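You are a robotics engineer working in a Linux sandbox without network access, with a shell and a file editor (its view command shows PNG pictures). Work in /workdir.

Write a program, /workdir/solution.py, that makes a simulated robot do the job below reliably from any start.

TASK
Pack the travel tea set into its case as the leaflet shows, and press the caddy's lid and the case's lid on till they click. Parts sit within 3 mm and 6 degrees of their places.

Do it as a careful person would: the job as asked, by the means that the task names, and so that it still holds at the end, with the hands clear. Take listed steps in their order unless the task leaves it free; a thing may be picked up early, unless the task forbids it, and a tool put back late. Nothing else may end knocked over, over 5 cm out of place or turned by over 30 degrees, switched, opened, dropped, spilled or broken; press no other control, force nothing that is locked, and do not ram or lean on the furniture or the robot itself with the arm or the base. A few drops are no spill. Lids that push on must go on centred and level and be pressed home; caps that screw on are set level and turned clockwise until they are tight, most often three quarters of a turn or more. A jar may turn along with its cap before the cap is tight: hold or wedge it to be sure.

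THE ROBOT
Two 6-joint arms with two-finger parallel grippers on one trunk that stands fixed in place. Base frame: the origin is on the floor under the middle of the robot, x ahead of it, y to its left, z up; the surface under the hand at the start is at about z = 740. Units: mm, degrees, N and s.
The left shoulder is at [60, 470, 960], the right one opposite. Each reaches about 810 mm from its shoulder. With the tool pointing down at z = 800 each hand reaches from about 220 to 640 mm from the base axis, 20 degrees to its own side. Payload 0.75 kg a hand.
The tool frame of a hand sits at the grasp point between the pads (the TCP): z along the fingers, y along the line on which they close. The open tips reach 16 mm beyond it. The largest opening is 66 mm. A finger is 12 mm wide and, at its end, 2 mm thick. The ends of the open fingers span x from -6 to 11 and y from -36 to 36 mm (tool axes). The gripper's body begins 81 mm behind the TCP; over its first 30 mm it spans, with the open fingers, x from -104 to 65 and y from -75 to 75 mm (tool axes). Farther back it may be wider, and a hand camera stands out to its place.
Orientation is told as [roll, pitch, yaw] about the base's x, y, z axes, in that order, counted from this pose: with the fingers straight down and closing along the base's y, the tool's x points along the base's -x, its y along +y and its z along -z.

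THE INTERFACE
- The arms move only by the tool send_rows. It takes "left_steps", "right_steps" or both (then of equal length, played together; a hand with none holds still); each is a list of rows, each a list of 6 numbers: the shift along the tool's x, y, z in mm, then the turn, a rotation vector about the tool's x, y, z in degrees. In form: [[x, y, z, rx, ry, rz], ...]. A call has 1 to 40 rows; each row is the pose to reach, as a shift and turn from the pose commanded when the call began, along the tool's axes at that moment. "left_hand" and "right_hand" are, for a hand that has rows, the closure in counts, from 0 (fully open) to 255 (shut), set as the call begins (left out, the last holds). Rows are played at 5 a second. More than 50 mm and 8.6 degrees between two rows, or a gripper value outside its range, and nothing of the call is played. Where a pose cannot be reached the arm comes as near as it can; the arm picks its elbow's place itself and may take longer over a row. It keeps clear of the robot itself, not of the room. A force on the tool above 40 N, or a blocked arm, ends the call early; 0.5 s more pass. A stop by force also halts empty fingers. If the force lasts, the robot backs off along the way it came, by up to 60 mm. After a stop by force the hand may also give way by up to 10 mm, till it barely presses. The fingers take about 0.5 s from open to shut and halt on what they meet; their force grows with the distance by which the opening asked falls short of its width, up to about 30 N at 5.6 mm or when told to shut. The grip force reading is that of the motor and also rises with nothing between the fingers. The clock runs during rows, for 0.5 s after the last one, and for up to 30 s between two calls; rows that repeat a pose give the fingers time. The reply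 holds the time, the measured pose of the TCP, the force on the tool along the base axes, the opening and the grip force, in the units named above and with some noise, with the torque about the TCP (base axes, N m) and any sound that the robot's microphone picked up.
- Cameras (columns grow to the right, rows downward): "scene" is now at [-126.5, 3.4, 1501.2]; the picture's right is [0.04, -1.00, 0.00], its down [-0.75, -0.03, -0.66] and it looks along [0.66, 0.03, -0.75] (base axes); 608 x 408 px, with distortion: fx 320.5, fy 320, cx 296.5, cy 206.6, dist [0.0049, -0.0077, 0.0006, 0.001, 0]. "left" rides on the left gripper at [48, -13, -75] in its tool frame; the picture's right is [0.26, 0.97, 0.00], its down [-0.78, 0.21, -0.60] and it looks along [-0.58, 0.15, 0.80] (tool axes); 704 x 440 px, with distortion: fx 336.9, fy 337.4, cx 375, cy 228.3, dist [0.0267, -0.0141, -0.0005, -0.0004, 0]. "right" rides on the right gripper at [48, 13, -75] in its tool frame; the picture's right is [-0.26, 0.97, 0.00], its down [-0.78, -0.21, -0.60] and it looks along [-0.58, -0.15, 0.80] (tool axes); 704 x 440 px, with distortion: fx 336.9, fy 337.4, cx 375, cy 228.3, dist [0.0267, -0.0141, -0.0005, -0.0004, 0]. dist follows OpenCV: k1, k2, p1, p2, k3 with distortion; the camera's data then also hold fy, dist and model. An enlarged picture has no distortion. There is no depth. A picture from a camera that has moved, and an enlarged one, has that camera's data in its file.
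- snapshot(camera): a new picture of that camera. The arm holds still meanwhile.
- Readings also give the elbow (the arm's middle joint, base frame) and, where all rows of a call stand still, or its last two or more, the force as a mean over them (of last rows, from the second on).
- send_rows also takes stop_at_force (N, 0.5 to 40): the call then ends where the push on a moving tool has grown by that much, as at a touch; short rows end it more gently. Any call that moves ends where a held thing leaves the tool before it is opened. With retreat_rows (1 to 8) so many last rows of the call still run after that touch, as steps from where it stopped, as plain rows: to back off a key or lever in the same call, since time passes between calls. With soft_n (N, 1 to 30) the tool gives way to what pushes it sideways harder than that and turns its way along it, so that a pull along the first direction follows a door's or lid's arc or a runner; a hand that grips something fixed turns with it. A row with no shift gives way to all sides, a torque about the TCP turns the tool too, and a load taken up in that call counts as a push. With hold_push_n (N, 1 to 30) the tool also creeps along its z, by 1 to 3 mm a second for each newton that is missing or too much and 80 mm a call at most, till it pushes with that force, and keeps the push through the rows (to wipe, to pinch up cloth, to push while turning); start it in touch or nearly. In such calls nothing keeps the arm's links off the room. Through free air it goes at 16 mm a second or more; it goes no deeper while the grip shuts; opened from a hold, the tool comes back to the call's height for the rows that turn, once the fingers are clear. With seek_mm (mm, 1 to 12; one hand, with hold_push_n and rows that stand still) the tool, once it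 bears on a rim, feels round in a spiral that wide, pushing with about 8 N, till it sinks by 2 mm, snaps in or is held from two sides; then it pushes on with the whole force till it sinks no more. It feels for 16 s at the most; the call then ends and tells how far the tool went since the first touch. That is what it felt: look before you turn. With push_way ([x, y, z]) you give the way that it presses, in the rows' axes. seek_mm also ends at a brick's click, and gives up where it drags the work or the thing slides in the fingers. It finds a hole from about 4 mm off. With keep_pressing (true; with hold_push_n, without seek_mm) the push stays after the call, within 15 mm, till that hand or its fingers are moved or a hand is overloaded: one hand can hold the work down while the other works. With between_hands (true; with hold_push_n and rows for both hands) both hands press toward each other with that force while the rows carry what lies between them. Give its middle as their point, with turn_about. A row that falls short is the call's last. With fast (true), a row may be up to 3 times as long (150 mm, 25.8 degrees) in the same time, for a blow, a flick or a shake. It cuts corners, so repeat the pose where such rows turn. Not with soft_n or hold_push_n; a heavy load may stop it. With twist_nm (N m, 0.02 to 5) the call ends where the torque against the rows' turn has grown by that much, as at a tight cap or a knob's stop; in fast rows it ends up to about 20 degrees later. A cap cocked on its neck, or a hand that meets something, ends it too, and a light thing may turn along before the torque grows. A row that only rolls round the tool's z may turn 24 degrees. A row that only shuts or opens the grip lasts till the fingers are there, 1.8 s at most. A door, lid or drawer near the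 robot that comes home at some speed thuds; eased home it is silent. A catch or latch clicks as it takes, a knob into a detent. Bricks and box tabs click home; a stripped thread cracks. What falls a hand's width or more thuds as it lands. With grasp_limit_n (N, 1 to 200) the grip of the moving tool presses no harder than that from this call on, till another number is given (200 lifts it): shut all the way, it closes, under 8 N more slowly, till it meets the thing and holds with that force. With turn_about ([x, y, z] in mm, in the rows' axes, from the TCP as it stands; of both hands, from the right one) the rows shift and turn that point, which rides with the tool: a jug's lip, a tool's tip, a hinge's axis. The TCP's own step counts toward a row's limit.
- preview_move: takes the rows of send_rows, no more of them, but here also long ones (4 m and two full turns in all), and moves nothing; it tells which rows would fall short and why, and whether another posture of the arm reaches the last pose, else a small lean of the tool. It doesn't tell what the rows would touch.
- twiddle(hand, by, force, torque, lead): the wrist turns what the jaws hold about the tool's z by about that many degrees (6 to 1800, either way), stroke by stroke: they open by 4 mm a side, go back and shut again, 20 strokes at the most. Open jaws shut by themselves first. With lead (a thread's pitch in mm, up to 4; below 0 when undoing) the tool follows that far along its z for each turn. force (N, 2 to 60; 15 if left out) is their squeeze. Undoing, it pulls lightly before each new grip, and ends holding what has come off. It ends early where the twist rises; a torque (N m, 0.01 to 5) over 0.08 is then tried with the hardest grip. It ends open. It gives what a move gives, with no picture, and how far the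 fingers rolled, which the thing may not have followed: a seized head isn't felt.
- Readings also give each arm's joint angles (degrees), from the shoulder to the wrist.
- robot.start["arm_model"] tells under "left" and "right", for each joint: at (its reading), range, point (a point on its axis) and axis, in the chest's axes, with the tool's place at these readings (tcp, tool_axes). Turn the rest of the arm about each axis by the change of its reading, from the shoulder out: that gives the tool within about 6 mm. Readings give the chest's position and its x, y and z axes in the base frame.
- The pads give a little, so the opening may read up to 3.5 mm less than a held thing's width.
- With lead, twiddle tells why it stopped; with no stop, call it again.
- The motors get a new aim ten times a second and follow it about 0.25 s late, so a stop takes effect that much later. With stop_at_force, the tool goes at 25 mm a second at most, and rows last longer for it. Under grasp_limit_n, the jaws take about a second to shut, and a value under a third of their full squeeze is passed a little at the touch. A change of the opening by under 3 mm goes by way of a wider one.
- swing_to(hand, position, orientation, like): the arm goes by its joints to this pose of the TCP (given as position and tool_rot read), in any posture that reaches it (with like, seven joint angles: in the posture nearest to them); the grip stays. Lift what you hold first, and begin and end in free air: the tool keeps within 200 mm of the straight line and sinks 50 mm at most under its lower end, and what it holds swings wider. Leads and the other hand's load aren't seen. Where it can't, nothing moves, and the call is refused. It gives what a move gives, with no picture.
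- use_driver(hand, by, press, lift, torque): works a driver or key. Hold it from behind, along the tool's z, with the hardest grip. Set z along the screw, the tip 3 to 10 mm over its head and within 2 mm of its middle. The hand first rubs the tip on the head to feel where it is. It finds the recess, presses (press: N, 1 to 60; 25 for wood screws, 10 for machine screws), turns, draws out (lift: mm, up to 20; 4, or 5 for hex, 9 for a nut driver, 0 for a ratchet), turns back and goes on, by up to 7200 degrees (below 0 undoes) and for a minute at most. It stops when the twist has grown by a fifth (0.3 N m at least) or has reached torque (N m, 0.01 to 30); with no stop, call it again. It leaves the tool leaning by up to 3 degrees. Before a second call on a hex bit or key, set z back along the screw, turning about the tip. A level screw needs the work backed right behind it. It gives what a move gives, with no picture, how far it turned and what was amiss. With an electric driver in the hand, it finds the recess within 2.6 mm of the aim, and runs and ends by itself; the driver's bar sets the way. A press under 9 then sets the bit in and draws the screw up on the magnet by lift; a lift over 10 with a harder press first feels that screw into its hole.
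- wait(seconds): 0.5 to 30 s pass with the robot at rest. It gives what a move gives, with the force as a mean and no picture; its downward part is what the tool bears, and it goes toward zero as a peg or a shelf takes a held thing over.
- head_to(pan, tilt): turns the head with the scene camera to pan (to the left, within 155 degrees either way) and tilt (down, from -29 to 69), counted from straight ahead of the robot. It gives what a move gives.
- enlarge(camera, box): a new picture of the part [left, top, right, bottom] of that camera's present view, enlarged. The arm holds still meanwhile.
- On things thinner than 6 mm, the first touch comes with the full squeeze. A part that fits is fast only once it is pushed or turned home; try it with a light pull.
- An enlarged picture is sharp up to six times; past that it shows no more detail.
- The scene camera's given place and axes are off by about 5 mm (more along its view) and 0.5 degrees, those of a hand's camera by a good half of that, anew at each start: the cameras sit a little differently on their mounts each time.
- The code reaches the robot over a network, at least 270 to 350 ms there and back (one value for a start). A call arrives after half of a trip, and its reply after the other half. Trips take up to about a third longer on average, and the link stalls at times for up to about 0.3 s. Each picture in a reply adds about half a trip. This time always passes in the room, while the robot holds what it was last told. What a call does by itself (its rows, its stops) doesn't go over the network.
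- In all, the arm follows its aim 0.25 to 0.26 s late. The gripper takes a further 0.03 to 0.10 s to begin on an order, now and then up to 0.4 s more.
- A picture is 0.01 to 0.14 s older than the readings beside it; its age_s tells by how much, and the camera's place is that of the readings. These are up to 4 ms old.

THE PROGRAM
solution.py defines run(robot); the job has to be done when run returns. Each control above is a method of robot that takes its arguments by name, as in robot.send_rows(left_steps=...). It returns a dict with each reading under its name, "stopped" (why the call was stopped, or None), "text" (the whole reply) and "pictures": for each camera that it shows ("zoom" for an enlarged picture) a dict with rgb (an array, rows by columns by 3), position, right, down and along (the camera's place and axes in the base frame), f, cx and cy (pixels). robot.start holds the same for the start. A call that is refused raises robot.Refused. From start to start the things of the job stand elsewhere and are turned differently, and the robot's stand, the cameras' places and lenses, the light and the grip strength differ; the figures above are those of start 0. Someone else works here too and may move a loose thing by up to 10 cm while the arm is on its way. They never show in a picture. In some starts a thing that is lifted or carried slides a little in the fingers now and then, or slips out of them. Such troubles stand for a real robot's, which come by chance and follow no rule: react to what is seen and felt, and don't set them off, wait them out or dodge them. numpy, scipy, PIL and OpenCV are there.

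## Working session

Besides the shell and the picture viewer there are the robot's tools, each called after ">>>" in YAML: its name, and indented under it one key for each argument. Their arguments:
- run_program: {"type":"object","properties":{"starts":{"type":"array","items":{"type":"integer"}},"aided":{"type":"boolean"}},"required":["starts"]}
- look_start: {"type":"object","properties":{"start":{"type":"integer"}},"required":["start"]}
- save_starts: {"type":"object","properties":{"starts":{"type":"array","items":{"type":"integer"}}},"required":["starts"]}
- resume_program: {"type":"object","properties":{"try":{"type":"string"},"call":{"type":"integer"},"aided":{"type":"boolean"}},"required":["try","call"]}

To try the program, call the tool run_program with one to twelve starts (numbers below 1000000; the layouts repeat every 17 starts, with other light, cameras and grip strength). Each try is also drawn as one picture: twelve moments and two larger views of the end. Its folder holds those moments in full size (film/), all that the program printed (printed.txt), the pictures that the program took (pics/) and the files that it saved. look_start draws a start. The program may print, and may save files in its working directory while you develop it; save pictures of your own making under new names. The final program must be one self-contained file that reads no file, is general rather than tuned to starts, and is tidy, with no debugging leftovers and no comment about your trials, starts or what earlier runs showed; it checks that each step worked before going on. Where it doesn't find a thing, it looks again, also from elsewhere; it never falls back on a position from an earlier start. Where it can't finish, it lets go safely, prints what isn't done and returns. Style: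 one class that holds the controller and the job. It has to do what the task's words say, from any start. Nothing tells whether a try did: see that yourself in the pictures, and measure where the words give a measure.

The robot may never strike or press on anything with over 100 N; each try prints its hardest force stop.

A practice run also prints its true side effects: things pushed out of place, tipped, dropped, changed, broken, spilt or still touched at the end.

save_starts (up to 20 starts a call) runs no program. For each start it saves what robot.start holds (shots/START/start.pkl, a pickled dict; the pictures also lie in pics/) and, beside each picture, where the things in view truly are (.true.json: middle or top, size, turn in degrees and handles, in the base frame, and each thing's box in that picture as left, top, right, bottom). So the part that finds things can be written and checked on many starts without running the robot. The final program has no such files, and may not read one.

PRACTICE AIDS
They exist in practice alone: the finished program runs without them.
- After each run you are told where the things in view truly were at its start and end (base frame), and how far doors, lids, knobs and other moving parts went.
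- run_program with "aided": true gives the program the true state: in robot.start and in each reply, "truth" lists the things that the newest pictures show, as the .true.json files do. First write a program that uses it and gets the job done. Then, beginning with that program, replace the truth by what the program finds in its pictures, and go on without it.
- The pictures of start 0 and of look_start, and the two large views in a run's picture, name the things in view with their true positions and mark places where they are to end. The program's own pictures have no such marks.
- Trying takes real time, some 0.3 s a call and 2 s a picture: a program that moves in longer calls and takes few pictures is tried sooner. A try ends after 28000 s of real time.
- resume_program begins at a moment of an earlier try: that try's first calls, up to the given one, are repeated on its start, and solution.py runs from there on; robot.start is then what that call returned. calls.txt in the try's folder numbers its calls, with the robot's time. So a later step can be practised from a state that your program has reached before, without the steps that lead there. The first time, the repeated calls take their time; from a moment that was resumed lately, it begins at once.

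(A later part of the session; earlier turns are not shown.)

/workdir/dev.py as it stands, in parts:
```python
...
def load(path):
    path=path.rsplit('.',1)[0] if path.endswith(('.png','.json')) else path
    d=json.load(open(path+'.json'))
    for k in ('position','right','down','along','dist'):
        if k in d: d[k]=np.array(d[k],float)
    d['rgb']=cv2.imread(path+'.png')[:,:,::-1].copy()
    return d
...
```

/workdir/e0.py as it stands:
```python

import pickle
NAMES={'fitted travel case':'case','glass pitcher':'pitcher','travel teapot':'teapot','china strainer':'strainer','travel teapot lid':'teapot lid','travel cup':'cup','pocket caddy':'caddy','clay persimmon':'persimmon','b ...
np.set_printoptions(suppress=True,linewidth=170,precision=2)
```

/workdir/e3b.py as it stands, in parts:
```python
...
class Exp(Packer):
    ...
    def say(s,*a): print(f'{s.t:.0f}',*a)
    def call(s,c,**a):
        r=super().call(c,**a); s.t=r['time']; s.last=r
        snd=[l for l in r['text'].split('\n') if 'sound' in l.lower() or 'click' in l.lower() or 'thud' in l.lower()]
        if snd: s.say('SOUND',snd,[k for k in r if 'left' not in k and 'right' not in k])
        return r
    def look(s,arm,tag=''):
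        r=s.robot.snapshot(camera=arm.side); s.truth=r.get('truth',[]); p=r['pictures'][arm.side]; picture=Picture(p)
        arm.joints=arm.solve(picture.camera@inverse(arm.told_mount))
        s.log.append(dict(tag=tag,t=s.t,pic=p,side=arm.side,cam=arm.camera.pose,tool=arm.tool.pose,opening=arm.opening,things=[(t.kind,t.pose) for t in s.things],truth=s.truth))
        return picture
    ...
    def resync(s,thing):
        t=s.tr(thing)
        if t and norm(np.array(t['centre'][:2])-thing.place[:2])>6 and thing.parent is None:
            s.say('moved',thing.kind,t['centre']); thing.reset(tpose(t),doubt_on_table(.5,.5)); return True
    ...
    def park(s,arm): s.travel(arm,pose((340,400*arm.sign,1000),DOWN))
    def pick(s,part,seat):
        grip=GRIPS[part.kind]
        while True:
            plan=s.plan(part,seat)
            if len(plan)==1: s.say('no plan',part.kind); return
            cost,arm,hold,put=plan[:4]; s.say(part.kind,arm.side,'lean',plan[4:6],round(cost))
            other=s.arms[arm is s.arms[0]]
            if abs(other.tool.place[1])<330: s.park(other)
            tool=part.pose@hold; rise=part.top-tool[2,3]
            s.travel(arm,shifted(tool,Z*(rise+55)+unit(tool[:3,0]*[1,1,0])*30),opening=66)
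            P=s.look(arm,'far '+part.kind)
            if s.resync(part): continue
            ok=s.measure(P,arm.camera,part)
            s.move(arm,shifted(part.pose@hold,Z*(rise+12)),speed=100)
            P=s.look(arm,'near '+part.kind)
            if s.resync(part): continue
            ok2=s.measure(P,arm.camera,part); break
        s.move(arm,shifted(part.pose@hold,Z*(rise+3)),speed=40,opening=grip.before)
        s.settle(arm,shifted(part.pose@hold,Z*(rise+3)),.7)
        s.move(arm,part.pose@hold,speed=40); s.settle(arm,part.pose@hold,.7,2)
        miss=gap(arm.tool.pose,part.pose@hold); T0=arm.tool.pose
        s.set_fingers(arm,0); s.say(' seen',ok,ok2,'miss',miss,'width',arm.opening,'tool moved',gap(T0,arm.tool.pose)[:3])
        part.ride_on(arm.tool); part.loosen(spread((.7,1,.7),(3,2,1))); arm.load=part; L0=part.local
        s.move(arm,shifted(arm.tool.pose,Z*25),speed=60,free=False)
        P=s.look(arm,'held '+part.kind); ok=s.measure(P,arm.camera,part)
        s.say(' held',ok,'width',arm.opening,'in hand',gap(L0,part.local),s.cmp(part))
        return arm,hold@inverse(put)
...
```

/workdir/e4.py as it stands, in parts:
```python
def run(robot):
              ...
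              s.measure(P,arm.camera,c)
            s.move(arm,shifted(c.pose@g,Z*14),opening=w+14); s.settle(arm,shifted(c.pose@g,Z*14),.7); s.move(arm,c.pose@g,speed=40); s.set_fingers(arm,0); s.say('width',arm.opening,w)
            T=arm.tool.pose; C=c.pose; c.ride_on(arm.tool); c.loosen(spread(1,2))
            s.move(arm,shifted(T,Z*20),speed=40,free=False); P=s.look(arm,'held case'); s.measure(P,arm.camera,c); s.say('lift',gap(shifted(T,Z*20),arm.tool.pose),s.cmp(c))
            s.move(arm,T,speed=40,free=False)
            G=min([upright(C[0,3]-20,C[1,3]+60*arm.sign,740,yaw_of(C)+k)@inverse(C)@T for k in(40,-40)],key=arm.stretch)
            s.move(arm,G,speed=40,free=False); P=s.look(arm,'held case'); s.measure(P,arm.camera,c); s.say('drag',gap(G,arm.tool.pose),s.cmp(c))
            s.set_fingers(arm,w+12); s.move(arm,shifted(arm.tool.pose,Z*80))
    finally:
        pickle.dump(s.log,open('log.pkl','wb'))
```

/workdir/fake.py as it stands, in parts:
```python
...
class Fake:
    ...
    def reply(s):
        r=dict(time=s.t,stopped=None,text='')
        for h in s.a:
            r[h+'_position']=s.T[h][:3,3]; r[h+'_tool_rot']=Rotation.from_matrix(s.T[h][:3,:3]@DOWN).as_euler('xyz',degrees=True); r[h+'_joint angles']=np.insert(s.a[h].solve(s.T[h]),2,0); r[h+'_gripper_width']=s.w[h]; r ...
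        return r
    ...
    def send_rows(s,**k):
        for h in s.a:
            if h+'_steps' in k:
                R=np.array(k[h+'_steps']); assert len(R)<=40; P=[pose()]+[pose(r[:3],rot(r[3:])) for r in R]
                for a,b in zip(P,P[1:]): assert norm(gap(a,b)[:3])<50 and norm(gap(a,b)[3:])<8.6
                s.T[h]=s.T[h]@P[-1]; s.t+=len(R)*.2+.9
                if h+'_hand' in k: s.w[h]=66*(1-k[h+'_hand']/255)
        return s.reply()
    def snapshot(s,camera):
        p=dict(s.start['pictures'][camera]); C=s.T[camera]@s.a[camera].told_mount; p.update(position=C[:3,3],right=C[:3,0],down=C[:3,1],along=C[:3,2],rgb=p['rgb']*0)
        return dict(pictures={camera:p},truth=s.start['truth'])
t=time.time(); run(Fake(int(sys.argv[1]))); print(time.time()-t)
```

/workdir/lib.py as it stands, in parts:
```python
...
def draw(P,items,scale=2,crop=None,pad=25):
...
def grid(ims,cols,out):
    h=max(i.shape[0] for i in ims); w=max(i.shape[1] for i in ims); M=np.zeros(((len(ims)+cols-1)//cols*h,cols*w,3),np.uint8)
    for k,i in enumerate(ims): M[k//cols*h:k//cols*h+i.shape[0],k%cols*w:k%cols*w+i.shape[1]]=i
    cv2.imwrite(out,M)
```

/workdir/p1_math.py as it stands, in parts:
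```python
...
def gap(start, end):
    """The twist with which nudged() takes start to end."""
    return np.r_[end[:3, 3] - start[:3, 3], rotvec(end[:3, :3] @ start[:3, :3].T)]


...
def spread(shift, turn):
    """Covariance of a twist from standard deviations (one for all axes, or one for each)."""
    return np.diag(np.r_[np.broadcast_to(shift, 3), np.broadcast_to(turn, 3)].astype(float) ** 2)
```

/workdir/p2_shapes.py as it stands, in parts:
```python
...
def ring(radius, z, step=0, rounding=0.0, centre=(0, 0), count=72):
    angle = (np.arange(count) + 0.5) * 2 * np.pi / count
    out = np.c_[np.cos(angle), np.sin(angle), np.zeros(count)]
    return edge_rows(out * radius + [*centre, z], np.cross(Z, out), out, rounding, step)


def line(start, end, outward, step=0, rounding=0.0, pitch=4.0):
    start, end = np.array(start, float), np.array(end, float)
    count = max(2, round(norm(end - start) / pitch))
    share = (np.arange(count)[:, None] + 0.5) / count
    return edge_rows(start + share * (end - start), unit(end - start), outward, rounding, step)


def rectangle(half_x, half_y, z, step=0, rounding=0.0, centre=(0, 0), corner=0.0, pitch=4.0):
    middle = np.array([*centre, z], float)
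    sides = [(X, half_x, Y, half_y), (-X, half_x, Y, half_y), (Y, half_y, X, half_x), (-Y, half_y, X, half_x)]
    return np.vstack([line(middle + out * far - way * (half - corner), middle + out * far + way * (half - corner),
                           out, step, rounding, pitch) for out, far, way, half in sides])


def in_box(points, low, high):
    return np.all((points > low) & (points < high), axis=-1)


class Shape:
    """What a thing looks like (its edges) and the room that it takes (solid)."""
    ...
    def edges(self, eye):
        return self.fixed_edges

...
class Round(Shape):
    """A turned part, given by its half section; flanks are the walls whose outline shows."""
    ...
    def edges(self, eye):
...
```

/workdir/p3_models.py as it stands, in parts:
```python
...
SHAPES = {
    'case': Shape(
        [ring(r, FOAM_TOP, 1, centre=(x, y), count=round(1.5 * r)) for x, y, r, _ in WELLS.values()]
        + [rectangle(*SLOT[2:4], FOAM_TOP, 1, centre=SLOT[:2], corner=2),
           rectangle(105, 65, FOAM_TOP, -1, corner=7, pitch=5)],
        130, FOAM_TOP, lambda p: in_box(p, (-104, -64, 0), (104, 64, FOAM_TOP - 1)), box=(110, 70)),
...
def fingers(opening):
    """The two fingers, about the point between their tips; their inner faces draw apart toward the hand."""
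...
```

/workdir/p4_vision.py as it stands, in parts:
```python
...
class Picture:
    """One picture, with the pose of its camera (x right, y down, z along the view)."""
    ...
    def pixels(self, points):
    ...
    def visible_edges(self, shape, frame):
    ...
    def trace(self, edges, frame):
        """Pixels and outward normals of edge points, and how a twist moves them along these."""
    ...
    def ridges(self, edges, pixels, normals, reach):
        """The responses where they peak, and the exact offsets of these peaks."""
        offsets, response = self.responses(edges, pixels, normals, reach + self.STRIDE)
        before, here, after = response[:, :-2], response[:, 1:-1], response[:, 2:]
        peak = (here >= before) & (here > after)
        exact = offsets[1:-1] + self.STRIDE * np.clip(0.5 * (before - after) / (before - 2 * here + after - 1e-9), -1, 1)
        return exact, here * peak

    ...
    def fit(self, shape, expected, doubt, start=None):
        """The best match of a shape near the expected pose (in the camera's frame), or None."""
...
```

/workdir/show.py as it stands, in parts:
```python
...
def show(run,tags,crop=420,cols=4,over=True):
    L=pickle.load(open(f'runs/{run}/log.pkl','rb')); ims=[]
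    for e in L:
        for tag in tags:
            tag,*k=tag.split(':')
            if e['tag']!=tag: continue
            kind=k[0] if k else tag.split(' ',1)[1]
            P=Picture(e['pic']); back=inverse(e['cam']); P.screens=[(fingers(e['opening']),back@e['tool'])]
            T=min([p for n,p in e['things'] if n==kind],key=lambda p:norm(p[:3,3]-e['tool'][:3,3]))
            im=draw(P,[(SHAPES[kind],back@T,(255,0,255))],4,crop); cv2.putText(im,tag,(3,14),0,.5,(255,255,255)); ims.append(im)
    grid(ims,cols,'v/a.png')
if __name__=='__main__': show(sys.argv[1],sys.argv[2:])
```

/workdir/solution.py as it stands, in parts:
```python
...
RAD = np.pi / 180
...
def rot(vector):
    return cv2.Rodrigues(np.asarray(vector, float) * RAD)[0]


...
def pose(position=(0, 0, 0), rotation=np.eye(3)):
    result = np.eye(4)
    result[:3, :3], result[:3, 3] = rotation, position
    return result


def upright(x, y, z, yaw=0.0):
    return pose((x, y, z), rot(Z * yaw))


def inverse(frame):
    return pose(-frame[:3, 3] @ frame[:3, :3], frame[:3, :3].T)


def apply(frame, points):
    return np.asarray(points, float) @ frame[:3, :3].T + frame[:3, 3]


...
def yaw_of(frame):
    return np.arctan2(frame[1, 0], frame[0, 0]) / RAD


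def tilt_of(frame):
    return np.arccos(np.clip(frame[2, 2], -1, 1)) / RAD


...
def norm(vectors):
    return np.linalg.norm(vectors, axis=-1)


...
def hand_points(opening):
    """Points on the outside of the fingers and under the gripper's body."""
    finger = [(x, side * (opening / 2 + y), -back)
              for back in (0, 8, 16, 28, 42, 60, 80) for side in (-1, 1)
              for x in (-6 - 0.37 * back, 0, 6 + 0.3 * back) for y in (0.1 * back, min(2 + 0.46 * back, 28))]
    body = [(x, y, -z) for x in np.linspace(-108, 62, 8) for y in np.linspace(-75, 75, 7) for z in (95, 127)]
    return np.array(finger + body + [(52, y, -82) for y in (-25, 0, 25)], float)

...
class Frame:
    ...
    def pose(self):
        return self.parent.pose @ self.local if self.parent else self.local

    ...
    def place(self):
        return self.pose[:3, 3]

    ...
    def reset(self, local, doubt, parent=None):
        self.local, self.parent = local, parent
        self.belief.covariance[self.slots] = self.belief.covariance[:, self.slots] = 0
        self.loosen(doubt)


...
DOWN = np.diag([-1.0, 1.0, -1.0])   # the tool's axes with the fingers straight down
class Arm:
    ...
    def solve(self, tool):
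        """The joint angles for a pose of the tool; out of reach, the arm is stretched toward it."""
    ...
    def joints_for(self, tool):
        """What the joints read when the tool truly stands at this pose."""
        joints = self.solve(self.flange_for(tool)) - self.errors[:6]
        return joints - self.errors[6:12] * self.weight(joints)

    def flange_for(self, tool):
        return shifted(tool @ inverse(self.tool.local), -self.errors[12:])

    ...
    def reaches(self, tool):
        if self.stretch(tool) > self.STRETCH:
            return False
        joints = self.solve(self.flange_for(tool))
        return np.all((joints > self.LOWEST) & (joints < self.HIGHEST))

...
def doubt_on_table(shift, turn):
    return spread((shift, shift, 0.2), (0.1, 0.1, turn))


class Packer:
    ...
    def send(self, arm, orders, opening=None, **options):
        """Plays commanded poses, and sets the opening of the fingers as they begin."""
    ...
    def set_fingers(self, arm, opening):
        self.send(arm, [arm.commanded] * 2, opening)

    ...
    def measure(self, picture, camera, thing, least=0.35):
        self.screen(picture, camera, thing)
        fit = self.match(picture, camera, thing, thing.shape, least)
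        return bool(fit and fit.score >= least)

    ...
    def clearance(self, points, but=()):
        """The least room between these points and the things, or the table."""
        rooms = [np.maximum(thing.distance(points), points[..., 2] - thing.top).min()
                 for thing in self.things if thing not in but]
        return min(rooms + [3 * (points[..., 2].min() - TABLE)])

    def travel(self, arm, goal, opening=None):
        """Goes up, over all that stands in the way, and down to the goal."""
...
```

View /workdir/v/a.png

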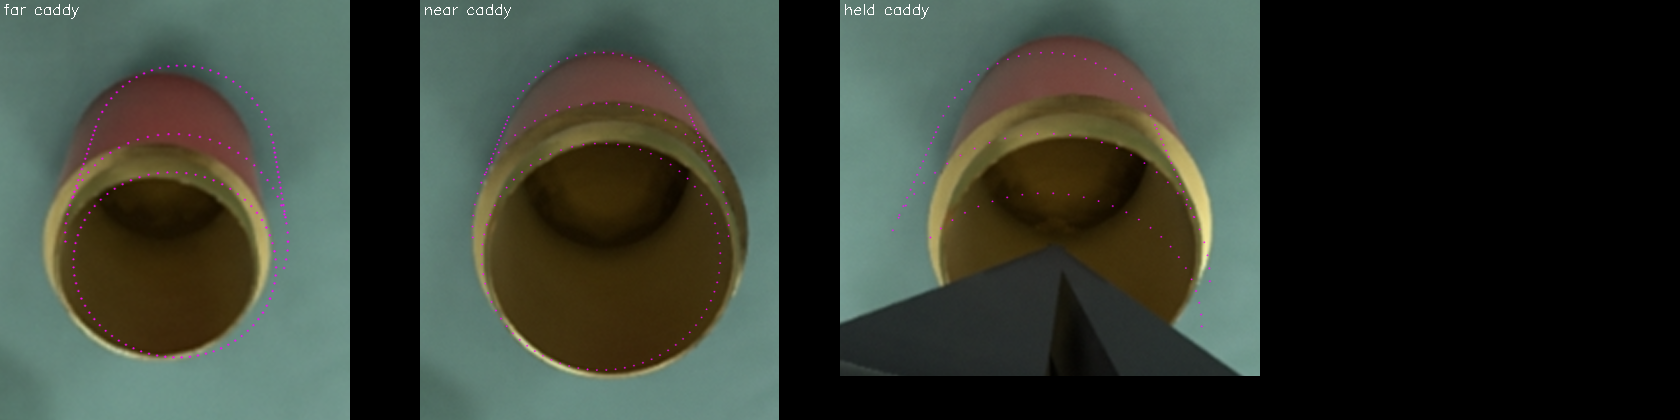

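```bash
cd /workdir
python - <<'E'
s=open('e3b.py').read()
s=s.replace("""        P=s.look(arm,'held '+part.kind)""","""        if arm.opening<1:
            arm.load=None; part.reset(upright(*part.place[:2],740,yaw_of(part.pose)),doubt_on_table(4,5)); s.set_fingers(arm,66); return s.pick(part,seat)
        P=s.look(arm,'held '+part.kind)""")
open('e3b.py','w').write(s)
s=open('e4.py').read()
i=s.index("        else:\n"); j=s.index("    finally:")
s=s[:i]+'''        else:
            photos(s,L,o('cup'),3,170,(20,))
            for k in('caddy','caddy lid','persimmon'): photos(s,L,o(k),5,140)
            s.park(L); photos(s,R,o('teapot'),4,170,(20,)); photos(s,R,o('scoop'),6,140); photos(s,R,o('case lid'),6,260,(5,30,55))
'''+s[j:]
s='''def photos(s,arm,t,n=6,dist=150,tilts=(10,45)):
    got=0
    for tilt in tilts:
      for az in range(0,360,360//n):
        mid=apply(t.pose,Z*t.shape.height*.5)
        eye=rot(Z*az)@np.array([np.sin(tilt*RAD),0,np.cos(tilt*RAD)])
        best=None
        for roll in range(0,360,20):
            R=rot(Z*az)@rot(Y*tilt)@DOWN@rot(Z*roll); C=pose(mid+eye*dist,R@rot(-X*12)); T=C@inverse(arm.camera.local)
            if not arm.reaches(T) or s.clearance(apply(T,hand_points(66)))<20 or apply(T,hand_points(66))[:,0].max()>690 or abs(arm.joints_for(T)[5])>120: continue
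            c=tilt_of(T@pose(rotation=DOWN))+abs(arm.solve(arm.flange_for(T))[5])*.1
            if best is None or c<best[0]: best=(c,T)
        if best and best[0]<55:
            s.travel(arm,best[1]); s.send(arm,[arm.commanded]); P=s.look(arm,'photo '+t.kind); s.resync(t)
            for o in s.things:
                if o.kind in('cup','case','teapot','strainer') and norm(o.place-t.place)<220: s.resync(o); s.measure(P,arm.camera,o,.55)
            s.log[-1]['cam2']=arm.camera.pose; got+=1
    s.say('photos',t.kind,got)
'''+s
open('e4.py','w').write(s)
E
cat p[0-9]_*.py e0.py e3b.py e4.py > solution.py; cd /tmp; for k in 0; do OMP_NUM_THREADS=1 python /workdir/fake.py $k 2>&1 | grep -Ev '^[0-9]+  ' | tail -8; done
```

```text
7 photos cup 1
32 photos caddy 5
74 photos caddy lid 8
115 photos persimmon 7
139 photos teapot 4
174 photos scoop 6
232 photos case lid 12
8.614936590194702
```

>>> run_program:
  starts: [0,8]
  aided: true

```text
start 0: the program ran to its end; ended at 251 s after 135 calls; force stops 0; side effects: none; picture: runs/013_start0/film.png
truly, at the start (base frame, mm): fitted travel case middle [525.0, -20.0, 759.0], turned -90.0 degrees; glass pitcher middle [369.0, -205.0, 767.0], turned -94.0 degrees; travel teapot middle [378.0, -345.0, 763.0], turned -100.0 degrees; china strainer middle [418.0, -506.0, 755.0], turned -179.0 degrees; travel teapot lid middle [352.0, -73.0, 754.0], turned -162.0 degrees; travel cup middle [652.0, 153.0, 755.0], turned 75.0 degrees; travel cup middle [426.0, 393.0, 755.0], turned -159.0 degrees; travel cup middle [525.0, 281.0, 755.0], turned -41.0 degrees; travel cup middle [372.0, 109.0, 755.0], turned -96.0 degrees; travel cup middle [316.0, 384.0, 755.0], turned -176.0 degrees; travel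 cup middle [522.0, 387.0, 755.0], turned 65.0 degrees; pocket caddy middle [323.0, 227.0, 769.0], turned -166.0 degrees; clay persimmon middle [375.0, 42.0, 755.0], turned 166.0 degrees; bamboo leaf scoop middle [296.0, -252.0, 748.0], turned -100.0 degrees; pocket caddy lid middle [441.0, 250.0, 748.0], turned -180.0 degrees; travel case lid middle [582.0, -300.0, 786.0], turned 158.0 degrees
truly, at the end (base frame, mm): fitted travel case middle [525.0, -20.0, 759.0], turned -90.0 degrees; glass pitcher middle [369.0, -205.0, 767.0], turned -94.0 degrees; travel teapot middle [378.0, -345.0, 763.0], turned -100.0 degrees; china strainer middle [418.0, -506.0, 755.0], turned -179.0 degrees; travel teapot lid middle [352.0, -73.0, 754.0], turned -162.0 degrees; travel cup middle [652.0, 153.0, 755.0], turned 75.0 degrees; travel cup middle [426.0, 393.0, 755.0], turned -159.0 degrees; travel cup middle [525.0, 281.0, 755.0], turned -41.0 degrees; travel cup middle [372.0, 109.0, 755.0], turned -96.0 degrees; travel cup middle [316.0, 384.0, 755.0], turned -176.0 degrees; travel cup middle [522.0, 387.0, 755.0], turned 65.0 degrees; pocket caddy middle [323.0, 227.0, 769.0], turned -166.0 degrees; clay persimmon middle [375.0, 42.0, 755.0], turned 166.0 degrees; bamboo leaf scoop middle [296.0, -252.0, 748.0], turned -100.0 degrees; pocket caddy lid middle [441.0, 250.0, 748.0], turned -180.0 degrees; travel case lid middle [582.0, -300.0, 786.0], turned 158.0 degrees
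10 photos cup 1
37 photos caddy 5
83 photos caddy lid 8
127 photos persimmon 7
152 photos teapot 4
189 photos scoop 6
250 photos case lid 12

start 8: the program ran to its end; ended at 108 s after 65 calls; force stops 1, the hardest at 40 N; side effects: none; picture: runs/013_start8/film.png
truly, at the start (base frame, mm): fitted travel case middle [459.0, 83.0, 759.0], turned 87.0 degrees; glass pitcher middle [372.0, -157.0, 767.0], turned 40.0 degrees; travel teapot middle [430.0, -357.0, 763.0], turned -104.0 degrees; china strainer middle [303.0, -277.0, 755.0], turned 105.0 degrees; travel teapot lid middle [275.0, 62.0, 754.0], turned 168.0 degrees; travel cup middle [591.0, 487.0, 755.0], turned -14.0 degrees; travel cup middle [375.0, 560.0, 755.0], turned 22.0 degrees; travel cup middle [508.0, 248.0, 755.0], turned 9.0 degrees; travel cup middle [281.0, -30.0, 755.0], turned 85.0 degrees; travel cup middle [472.0, 338.0, 755.0], turned 26.0 degrees; travel cup middle [300.0, 365.0, 755.0], turned 97.0 degrees; pocket caddy middle [378.0, 409.0, 769.0], turned 94.0 degrees; clay persimmon middle [385.0, 303.0, 755.0], turned -46.0 degrees; bamboo leaf scoop middle [353.0, 237.0, 748.0], turned 168.0 degrees; pocket caddy lid middle [551.0, 574.0, 748.0], turned -68.0 degrees; travel case lid middle [585.0, -195.0, 786.0], turned -12.0 degrees
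truly, at the end (base frame, mm): fitted travel case middle [459.0, 83.0, 759.0], turned 87.0 degrees; glass pitcher middle [372.0, -157.0, 767.0], turned 40.0 degrees; travel teapot middle [430.0, -357.0, 763.0], turned -104.0 degrees; china strainer middle [303.0, -277.0, 755.0], turned 105.0 degrees; travel teapot lid middle [275.0, 62.0, 754.0], turned 168.0 degrees; travel cup middle [591.0, 487.0, 755.0], turned -14.0 degrees; travel cup middle [375.0, 560.0, 755.0], turned 22.0 degrees; travel cup middle [508.0, 248.0, 755.0], turned 9.0 degrees; travel cup middle [281.0, -30.0, 755.0], turned 85.0 degrees; travel cup middle [472.0, 338.0, 755.0], turned 26.0 degrees; travel cup middle [300.0, 365.0, 755.0], turned 97.0 degrees; pocket caddy middle [492.0, 154.0, 777.0], turned 72.0 degrees; clay persimmon middle [385.0, 303.0, 755.0], turned -46.0 degrees; bamboo leaf scoop middle [353.0, 237.0, 748.0], turned 168.0 degrees; pocket caddy lid middle [492.0, 154.0, 806.0], turned -108.0 degrees; travel case lid middle [585.0, -195.0, 786.0], turned -12.0 degrees
tilt 0.3/0 foot [763.0, 822.0]
32  at entry [True, True] [True, True] [-0.25  0.22  0.42  0.05  0.07  0.11] caddy est-true [-1.8  0.5 -5.4] tilt 0.1/0 foot [785.0, 844.0] case est-true [-0.3  0.1  0.1] tilt 0.0/0 foot [740.0, 778.0]
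35  down [ 1.4  -1.32  2.51] [ 0.8  -0.52  0.75] caddy est-true [-0.6  0.8 -1.3] tilt 0.1/1 foot [749.0, 808.0]
41  after True [ 0.13  0.27 -0.77  0.44 -0.53 -0.  ] caddy est-true [-0.   0.6 -0.8] tilt 0.7/0 foot [748.0, 806.0] case est-true [0.7 0.2 0. ] tilt 0.0/0 foot [740.0, 778.0]
41 caddy lid left lean (0, 1) 0
54  seen True True miss [-0.13 -0.43  0.02 -0.15  0.08 -0.16] width 43.8 tool moved [-0.24 -0.11 -0.48]
56  held True width 43.8 in hand [-0.01  0.67  1.08 -0.21  0.11 -0.1 ] caddy lid est-true [-0.5 -0.1 -0.4] tilt 0.4/0 foot [763.0, 779.0]
70  at entry [True, True, False] [True, True, True] [-0.08 -0.29 -0.79 -0.01  0.1   0.13] caddy lid est-true [ 1.  -0.1 -5.6] tilt 0.9/0 foot [814.0, 831.0] case est-true [0.6 0.  0.3] tilt 0.0/0 foot [740.0, 778.0]
73  down [ 1.31 -0.6  -0.27] [-0.41  0.53 -1.34] caddy lid est-true [ 1.4 -0.3 -1. ] tilt 0.8/1 foot [802.0, 819.0]
79  after True [-0.09 -0.25 -0.41  0.84 -0.1  -0.  ] caddy lid est-true [ 1.4 -0.7 -1. ] tilt 2.0/0 foot [799.0, 815.0] case est-true [0.6 0.  0.3] tilt 0.1/0 foot [740.0, 778.0]
88  press 5 [-0.47  0.45 -1.39 -0.03 -0.04  0.01] [0.1, -1.4, 12.5] [0.02, -0.12, -0.01] [-0.01 -0.31 -0.43  0.29 -0.01 -0.01]
89  press 10 [-0.72  0.83 -1.48  0.24 -0.16 -0.1 ] [-0.1, -0.9, 16.4] [-0.16, -0.1, -0.01] [ 0.09 -0.93 -0.71  0.27 -0.03  0.1 ]
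91  press 15 [-0.51  1.01 -1.56  0.35 -0.33 -0.11] [4.1, -4.6, 21.1] [-0.21, -0.08, 0.02] [ 0.13 -1.55 -0.99  0.37 -0.17  0.21]
93  press 20 [-0.83  1.47 -1.73  0.48 -0.3  -0.48] [7.1, -6.3, 25.9] [-0.03, 0.19, 0.02] [ 0.15 -2.15 -1.28  0.56 -0.14 -0.1 ]
95  press 25 [-1.24  1.99 -1.71  0.72 -0.42 -0.57] [2.8, -3.8, 30.1] [-0.17, -0.04, 0.02] [ 0.24 -2.84 -1.46  0.57 -0.2  -0.  ]
98 stopped stopped in row 5 (left hand): the force on the tool passed its limit at 40 N (the readings are from after the stop); the commanded pose is now the measured one
98  press 30 [-0.49  2.96  0.2   0.91 -0.62 -0.62] [-5.5, 4.3, 0.1] [0.02, -0.04, -0.06] [-0.01  0.05 -0.09  0.01  0.09 -0.06]
98 None [ 5.4  -2.87 -0.45 -0.43 -2.34 -0.77] ['time: 101.4', "left joints allow a turn about the tool's z of: [200.0, -140.0]", 'stops so far: 1, the hardest at 40 N'] [-6.1, 6.2, 33.6]
108 caddy lid est-true [ 1.4 -1.7 -0. ] tilt 2.0/0 foot [798.0, 814.0]
```

```bash
cd /workdir && ls runs/013_start8 runs/013_start8/film; sed -n 44,66p runs/013_start8/calls.txt | tr '\n' ';'; grep -c SOUND runs/01*/printed.txt; cat > t9.py <<'E'
from lib import *
L=pickle.load(open(f'runs/013_start8/log.pkl','rb')); ims=[]
for t in('after caddy lid','pressed'):
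    e=[e for e in L if e['tag']==t][0]; print([x for x in e['truth'] if 'caddy' in x['name']])
    P=Picture(e['pic']); T=[p for n,p in e['things'] if n=='caddy lid'][0]; u,v=P.pixels(apply(inverse(e['cam']),T[:3,3])).astype(int)
    ims.append(cv2.resize(P.rgb[max(0,v-80):v+90,u-85:u+85,::-1],None,fx=3,fy=3,interpolation=cv2.INTER_CUBIC))
grid(ims,2,'v/a.png')
E
OMP_NUM_THREADS=1 python t9.py; ls v pics | head -60
```

```text
runs/013_start8:
calls.txt
film
film.png
log.pkl
pics
printed.txt
solution.py

runs/013_start8/film:
00_0s.png
01_13s.png
02_18s.png
03_30s.png
04_41s.png
05_48s.png
06_61s.png
07_67s.png
08_79s.png
09_92s.png
10_98s.png
11_108s.png
44 69.9 s send_rows;45 71.6 s send_rows;46 73.1 s send_rows;47 73.5 s snapshot;48 75.2 s send_rows;49 77.6 s send_rows;50 78.9 s send_rows;51 79.3 s snapshot;52 82.3 s send_rows;53 83.8 s send_rows;54 85.7 s send_rows;55 87.5 s send_rows;56 89.4 s send_rows;57 91.4 s send_rows;58 93.3 s send_rows;59 95.3 s send_rows;60 97.5 s send_rows;61 101.4 s send_rows;62 102.8 s send_rows;63 104.9 s swing_to;64 107.5 s send_rows;65 107.9 s snapshot;runs/010_start8/printed.txt:0
runs/011_start0/printed.txt:0
runs/011_start8/printed.txt:0
runs/012_start0/printed.txt:0
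runs/012_start8/printed.txt:0
runs/013_start0/printed.txt:0
runs/013_start8/printed.txt:0
[{'name': 'pocket caddy', 'centre': [492.0, 153.0, 777.0], 'size': [44.0, 44.0, 58.0], 'yaw': 73.0, 'tilt': 0, 'foot_top_z': [748.0, 806.0]}, {'name': 'pocket caddy lid', 'centre': [492.0, 153.0, 807.0], 'size': [46.0, 46.0, 16.0], 'yaw': -108.0, 'tilt': 0, 'foot_top_z': [799.0, 815.0]}]
[{'name': 'pocket caddy', 'centre': [492.0, 154.0, 777.0], 'size': [44.0, 44.0, 58.0], 'yaw': 72.0, 'tilt': 0, 'foot_top_z': [748.0, 806.0]}, {'name': 'pocket caddy lid', 'centre': [492.0, 154.0, 806.0], 'size': [46.0, 46.0, 16.0], 'yaw': -108.0, 'tilt': 0, 'foot_top_z': [798.0, 814.0]}]
pics:

v:
a.png
b.png
```

```bash
cd /workdir && cat > solution.py <<'E'
def run(robot):
    def show(r):
        print(r['left_position'],r['left_wrist_force'],r['left_gripper_width'],[l for l in r['text'].split('\n') if not l.startswith(('left','right','chest','head','time'))],[k for k in r if not k.startswith(('left','right','chest','head','time'))])
    def truth():
        print([(t['name'],t['foot_top_z']) for t in robot.snapshot(camera='scene')['truth'] if 'caddy' in t['name']])
    show(robot.start); truth()
    for f in(3,8,15,22,30,30):
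        show(robot.send_rows(left_steps=[[0]*6]*10,hold_push_n=f)); truth()
    show(robot.send_rows(left_steps=[[0,0,-30,0,0,0]]*3))
E
```

```text
(no output)
```

>>> resume_program:
  try: "013_start8"
  call: 53
  aided: true

```text
start 8: the program ran to its end; ended at 104 s after 14 calls; force stops 0; side effects: travel caddylid is still touched; picture: runs/014_start8/film.png
truly, at the start (base frame, mm): fitted travel case middle [459.0, 83.0, 759.0], turned 87.0 degrees; glass pitcher middle [372.0, -157.0, 767.0], turned 40.0 degrees; travel teapot middle [430.0, -357.0, 763.0], turned -104.0 degrees; china strainer middle [303.0, -277.0, 755.0], turned 105.0 degrees; travel teapot lid middle [275.0, 62.0, 754.0], turned 168.0 degrees; travel cup middle [591.0, 487.0, 755.0], turned -14.0 degrees; travel cup middle [375.0, 560.0, 755.0], turned 22.0 degrees; travel cup middle [508.0, 248.0, 755.0], turned 9.0 degrees; travel cup middle [281.0, -30.0, 755.0], turned 85.0 degrees; travel cup middle [472.0, 338.0, 755.0], turned 26.0 degrees; travel cup middle [300.0, 365.0, 755.0], turned 97.0 degrees; pocket caddy middle [378.0, 409.0, 769.0], turned 94.0 degrees; clay persimmon middle [385.0, 303.0, 755.0], turned -46.0 degrees; bamboo leaf scoop middle [353.0, 237.0, 748.0], turned 168.0 degrees; pocket caddy lid middle [551.0, 574.0, 748.0], turned -68.0 degrees; travel case lid middle [585.0, -195.0, 786.0], turned -12.0 degrees
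truly, at the end (base frame, mm): fitted travel case middle [459.0, 83.0, 759.0], turned 87.0 degrees; glass pitcher middle [372.0, -157.0, 767.0], turned 40.0 degrees; travel teapot middle [430.0, -357.0, 763.0], turned -104.0 degrees; china strainer middle [303.0, -277.0, 755.0], turned 105.0 degrees; travel teapot lid middle [275.0, 62.0, 754.0], turned 168.0 degrees; travel cup middle [591.0, 487.0, 755.0], turned -14.0 degrees; travel cup middle [375.0, 560.0, 755.0], turned 22.0 degrees; travel cup middle [508.0, 248.0, 755.0], turned 9.0 degrees; travel cup middle [281.0, -30.0, 755.0], turned 85.0 degrees; travel cup middle [472.0, 338.0, 755.0], turned 26.0 degrees; travel cup middle [300.0, 365.0, 755.0], turned 97.0 degrees; pocket caddy middle [492.0, 154.0, 777.0], turned 74.0 degrees; clay persimmon middle [385.0, 303.0, 755.0], turned -46.0 degrees; bamboo leaf scoop middle [353.0, 237.0, 748.0], turned 168.0 degrees; pocket caddy lid middle [492.0, 154.0, 806.0], turned -108.0 degrees; travel case lid middle [585.0, -195.0, 786.0], turned -12.0 degrees
[494.7, 149.0, 834.4] [-0.3, -0.2, 0.4] 0.0 [] ['stopped', 'text', 'truth', 'pictures', 'arm_model']
[('pocket caddy', [748.0, 806.0]), ('pocket caddy lid', [799.0, 815.0])]
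[498.5, 146.1, 832.2] [-0.3, 0.2, 7.9] 0.0 [] ['stopped', 'text', 'truth', 'pictures']
[('pocket caddy', [748.0, 806.0]), ('pocket caddy lid', [798.0, 816.0])]
[498.6, 146.0, 831.5] [-2.2, 1.8, 10.3] 0.0 [] ['stopped', 'text', 'truth', 'pictures']
[('pocket caddy', [748.0, 806.0]), ('pocket caddy lid', [797.0, 816.0])]
[498.6, 145.7, 831.0] [-0.8, 2.2, 16.9] 0.0 ['heard: snap'] ['stopped', 'text', 'heard', 'truth', 'pictures']
[('pocket caddy', [747.0, 807.0]), ('pocket caddy lid', [797.0, 815.0])]
[499.2, 145.1, 830.9] [-3.4, 2.8, 22.3] 0.0 [] ['stopped', 'text', 'truth', 'pictures']
[('pocket caddy', [747.0, 807.0]), ('pocket caddy lid', [797.0, 816.0])]
[500.8, 143.6, 831.3] [-6.6, 5.5, 30.6] 0.0 [] ['stopped', 'text', 'truth', 'pictures']
[('pocket caddy', [747.0, 810.0]), ('pocket caddy lid', [796.0, 818.0])]
[501.1, 143.2, 831.3] [-5.8, 4.7, 32.3] 0.0 [] ['stopped', 'text', 'truth', 'pictures']
[('pocket caddy', [747.0, 810.0]), ('pocket caddy lid', [796.0, 818.0])]
[496.1, 147.1, 831.4] [-3.1, 2.5, 0.9] 0.0 [] ['stopped', 'text', 'truth', 'pictures']
```

```bash
cd /workdir
python - <<'E'
s=open('e3b.py').read()
i=s.index("        snd=["); j=s.index("        return r\n",i)
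s=s[:i]+"        if r.get('heard'): s.say('HEARD',r['heard'])\n"+s[j:]
open('e3b.py','w').write(s)
E
cat > t9.py <<'E'
from lib import *
L=pickle.load(open(f'runs/013_start0/log.pkl','rb'))
E=[e for e in L if e['tag']=='photo case lid']; ims=[]
for e in [E[i] for i in(0,3,6,8,10,11)]:
    P=Picture(e['pic']); T=[p for n,p in e['things'] if n=='case lid'][0]
    ims.append(draw(P,[(SHAPES['case lid'],inverse(e['cam2'])@T,(255,0,255))],1)[:400,60:660])
grid(ims,3,'v/a.png')
E
OMP_NUM_THREADS=1 python t9.py
```

```text
(no output)
```

View /workdir/v/a.png

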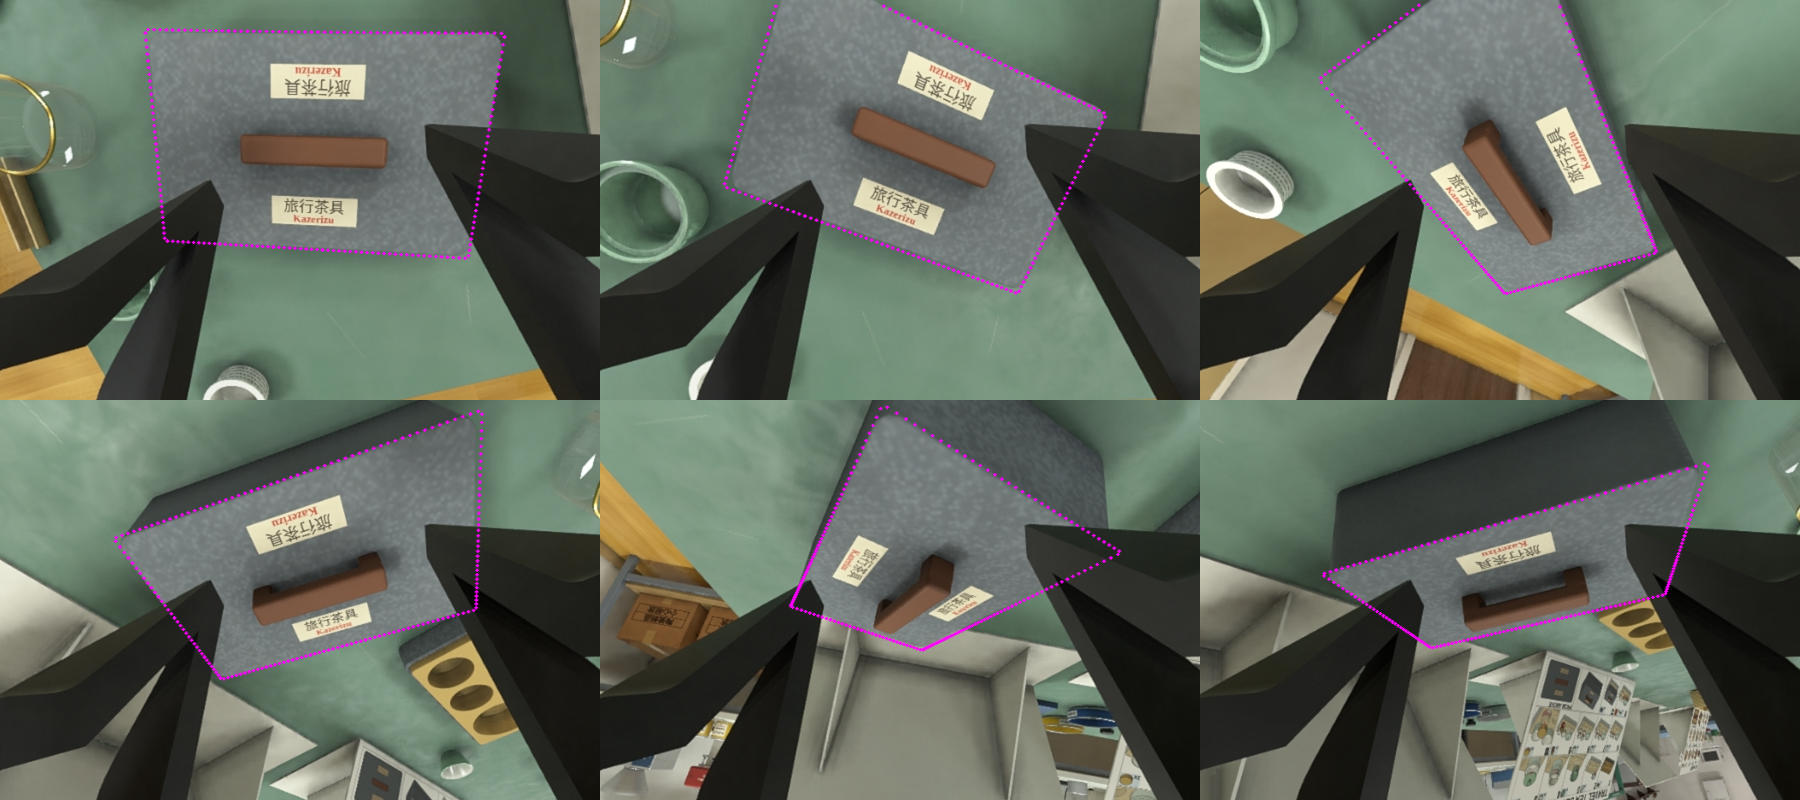

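```bash
cd /workdir && cat > calib.py <<'E'
from lib import *
import sys
def views(kind,runs=('013_start0',),tags=('photo',)):
    out=[]
    for run in runs:
      for e in pickle.load(open(f'runs/{run}/log.pkl','rb')):
        if e['tag'] in [t+' '+kind for t in tags]:
            cam=e.get('cam2',e['cam']); P=Picture(e['pic']); P.screens=[(fingers(e['opening']),inverse(e['cam'])@e['tool'])]
            T=min([p for n,p in e['things'] if n==kind],key=lambda p:norm(p[:3,3]-e['tool'][:3,3])); out.append((P,inverse(cam)@T))
    return out
def calib(make,p,V,sig=1.5,doubt=spread(1.0,.4),iters=5):
    names=list(p); x=np.array([p[n] for n in names],float); x0=x.copy()
    for it in range(iters):
        S=make(*x); A=np.eye(len(x))/sig**2; b=(x0-x)/sig**2; sc=[]; fits=[]
        for P,F in V:
            f=P.fit(S,F,doubt); fits.append(f)
            if not f: continue
            sc.append(f.score); eye=inverse(f.frame)[:3,3]; allE=S.edges(eye); vis=P.visible_edges(S,f.frame)
            keep=np.array([np.any(np.all(vis==r,axis=1)) for r in allE]); px,nr,sl=P.trace(allE[keep],f.frame); D=[]
            for k in range(len(x)):
                y=x.copy(); y[k]+=1e-2; E2=make(*y).edges(eye)
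                D.append(np.sum((P.trace(E2[keep],f.frame)[0]-px)*nr,1)/1e-2 if len(E2)==len(allE) else np.zeros(len(px)))
            D=np.array(D).T; blur=max(1,2.5-it*.6); ex,st=P.ridges(allE[keep],px,nr,2.5*blur); m=st**2*np.exp(-.5*(ex/(1.3*blur))**2); pk=np.arange(len(px)),m.argmax(1); miss,w=ex[pk],st[pk]**2
            w=w/(1+(miss/(.9*blur))**2)**2*.5
            J=np.c_[D,sl]; H=J.T@(J*w[:,None]); g=J.T@(miss*w); n=len(x); pr=np.linalg.inv(doubt); H[n:,n:]+=pr; g[n:]+=pr@gap(f.frame,F)
            K=H[:n,n:]@np.linalg.inv(H[n:,n:]); A+=H[:n,:n]-K@H[n:,:n]; b+=g[:n]-K@g[n:]
        x=x+np.linalg.solve(A,b)
    print({n:f'{v:.1f}±{s:.1f}' for n,v,s in zip(names,x,np.sqrt(np.diag(np.linalg.inv(A))))},'score',np.round(sc,2))
    return [draw(P,[(S,f.frame,(255,0,255))],4,300) for (P,F),f in zip(V,fits) if f]
if __name__=='__main__':
    ims=[]
    def lid(top,lx,ly,lc,hx,hy,hz,hr,bx,by):
        return Shape([rectangle(bx,by,top,corner=9,pitch=6),rectangle(110,70,0.3,corner=9,pitch=8),*[rectangle(lx,ly,top,-1,centre=(0,k*lc),corner=1,pitch=2.5) for k in(-1,1)],rectangle(hx-2,hy-2,hz,0,2,corner=1,pitch=3)],130,92,
          lambda p:in_box(p,(-109,-69,0),(109,69,69))|in_box(p,(-43,-7,0),(43,7,90)))
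    ims+=calib(lid,dict(top=70,lx=29,ly=11,lc=43,hx=44,hy=8,hz=90,hr=2,bx=110,by=70),views('case lid'))[::3]
    def scoop(hx,hy,iy,z):
        return Shape([line((-hx+1,k*y,z),(hx-1,k*y,z),Y*k*o,-1,pitch=3) for k in(-1,1) for y,o in((hy,1),(iy,-1))]+[line((k*hx,j*iy,z),(k*hx,j*hy,z),X*k,-1,pitch=.6) for k in(-1,1) for j in(-1,1)],45,17,lambda p:p[...,0]>1e9)
    ims+=calib(scoop,dict(hx=43,hy=11,iy=9,z=17),views('scoop'))[:4]
    def caddy(rb,r1,z1,ri,zi):
        return Round([(0,0),(21.5,0),(21.5,47),(19.5,47),(19.5,58),(19,58),(19,3),(0,3)],[ring(rb,.5,1),ring(r1,z1),ring(ri,zi,1)],[((rb,2),(rb,42))])
    ims+=calib(caddy,dict(rb=21.7,r1=22,z1=45.5,ri=19,zi=58),views('caddy',('013_start0','010_start8','011_start8','013_start8'),('photo','far','near')))[:4]
    def clid(rt,zt,rc,zc,rb):
        return Round([(0,0),(22,0),(22,14.5),(21,16),(0,16)],[ring(rt,zt),ring(rc,zc),ring(rb,.3)],[((rb,1),(rc,zc))])
    ims+=calib(clid,dict(rt=21,zt=16,rc=22.4,zc=14.5,rb=22.6),views('caddy lid',('013_start0','010_start8','011_start8','013_start8'),('photo','far','near')))[1:8:2]
    def pers(r,z,q): return Round([(0,0),(19,13),(0,30)],[ring(r,z,0,q)],clear=True)
    ims+=calib(pers,dict(r=7,z=13,q=12),views('persimmon'),sig=3)[::2]
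    grid(ims,4,'v/a.png')
E
OMP_NUM_THREADS=1 python calib.py
```

```text
{'top': '68.4±0.3', 'lx': '30.3±0.1', 'ly': '10.2±0.0', 'lc': '42.2±0.1', 'hx': '44.9±0.2', 'hy': '8.7±0.1', 'hz': '90.4±0.4', 'hr': '2.0±1.5', 'bx': '109.7±0.2', 'by': '69.6±0.1'} score [0.72 0.73 0.73 0.72 0.7  0.72 0.63 0.67 0.65 0.51 0.64 0.49]
{'hx': '42.8±0.3', 'hy': '11.0±0.1', 'iy': '8.5±0.1', 'z': '18.0±0.9'} score [0.8  0.8  0.73 0.84 0.84 0.83]
{'rb': '22.2±0.1', 'r1': '21.8±0.1', 'z1': '47.1±0.4', 'ri': '18.6±0.1', 'zi': '57.8±0.2'} score [0.6  0.59 0.57 0.6  0.6  0.6  0.61 0.43 0.6  0.43 0.61]
{'rt': '20.9±0.1', 'zt': '16.4±0.2', 'rc': '22.3±0.1', 'zc': '14.5±0.2', 'rb': '22.3±0.1'} score [0.6  0.67 0.59 0.63 0.61 0.78 0.76 0.73 0.74 0.67 0.14 0.69 0.15 0.67]
{'r': '6.4±0.7', 'z': '17.3±0.9', 'q': '12.4±0.7'} score [0.75 0.76 0.76 0.78 0.76 0.49 0.46]
```

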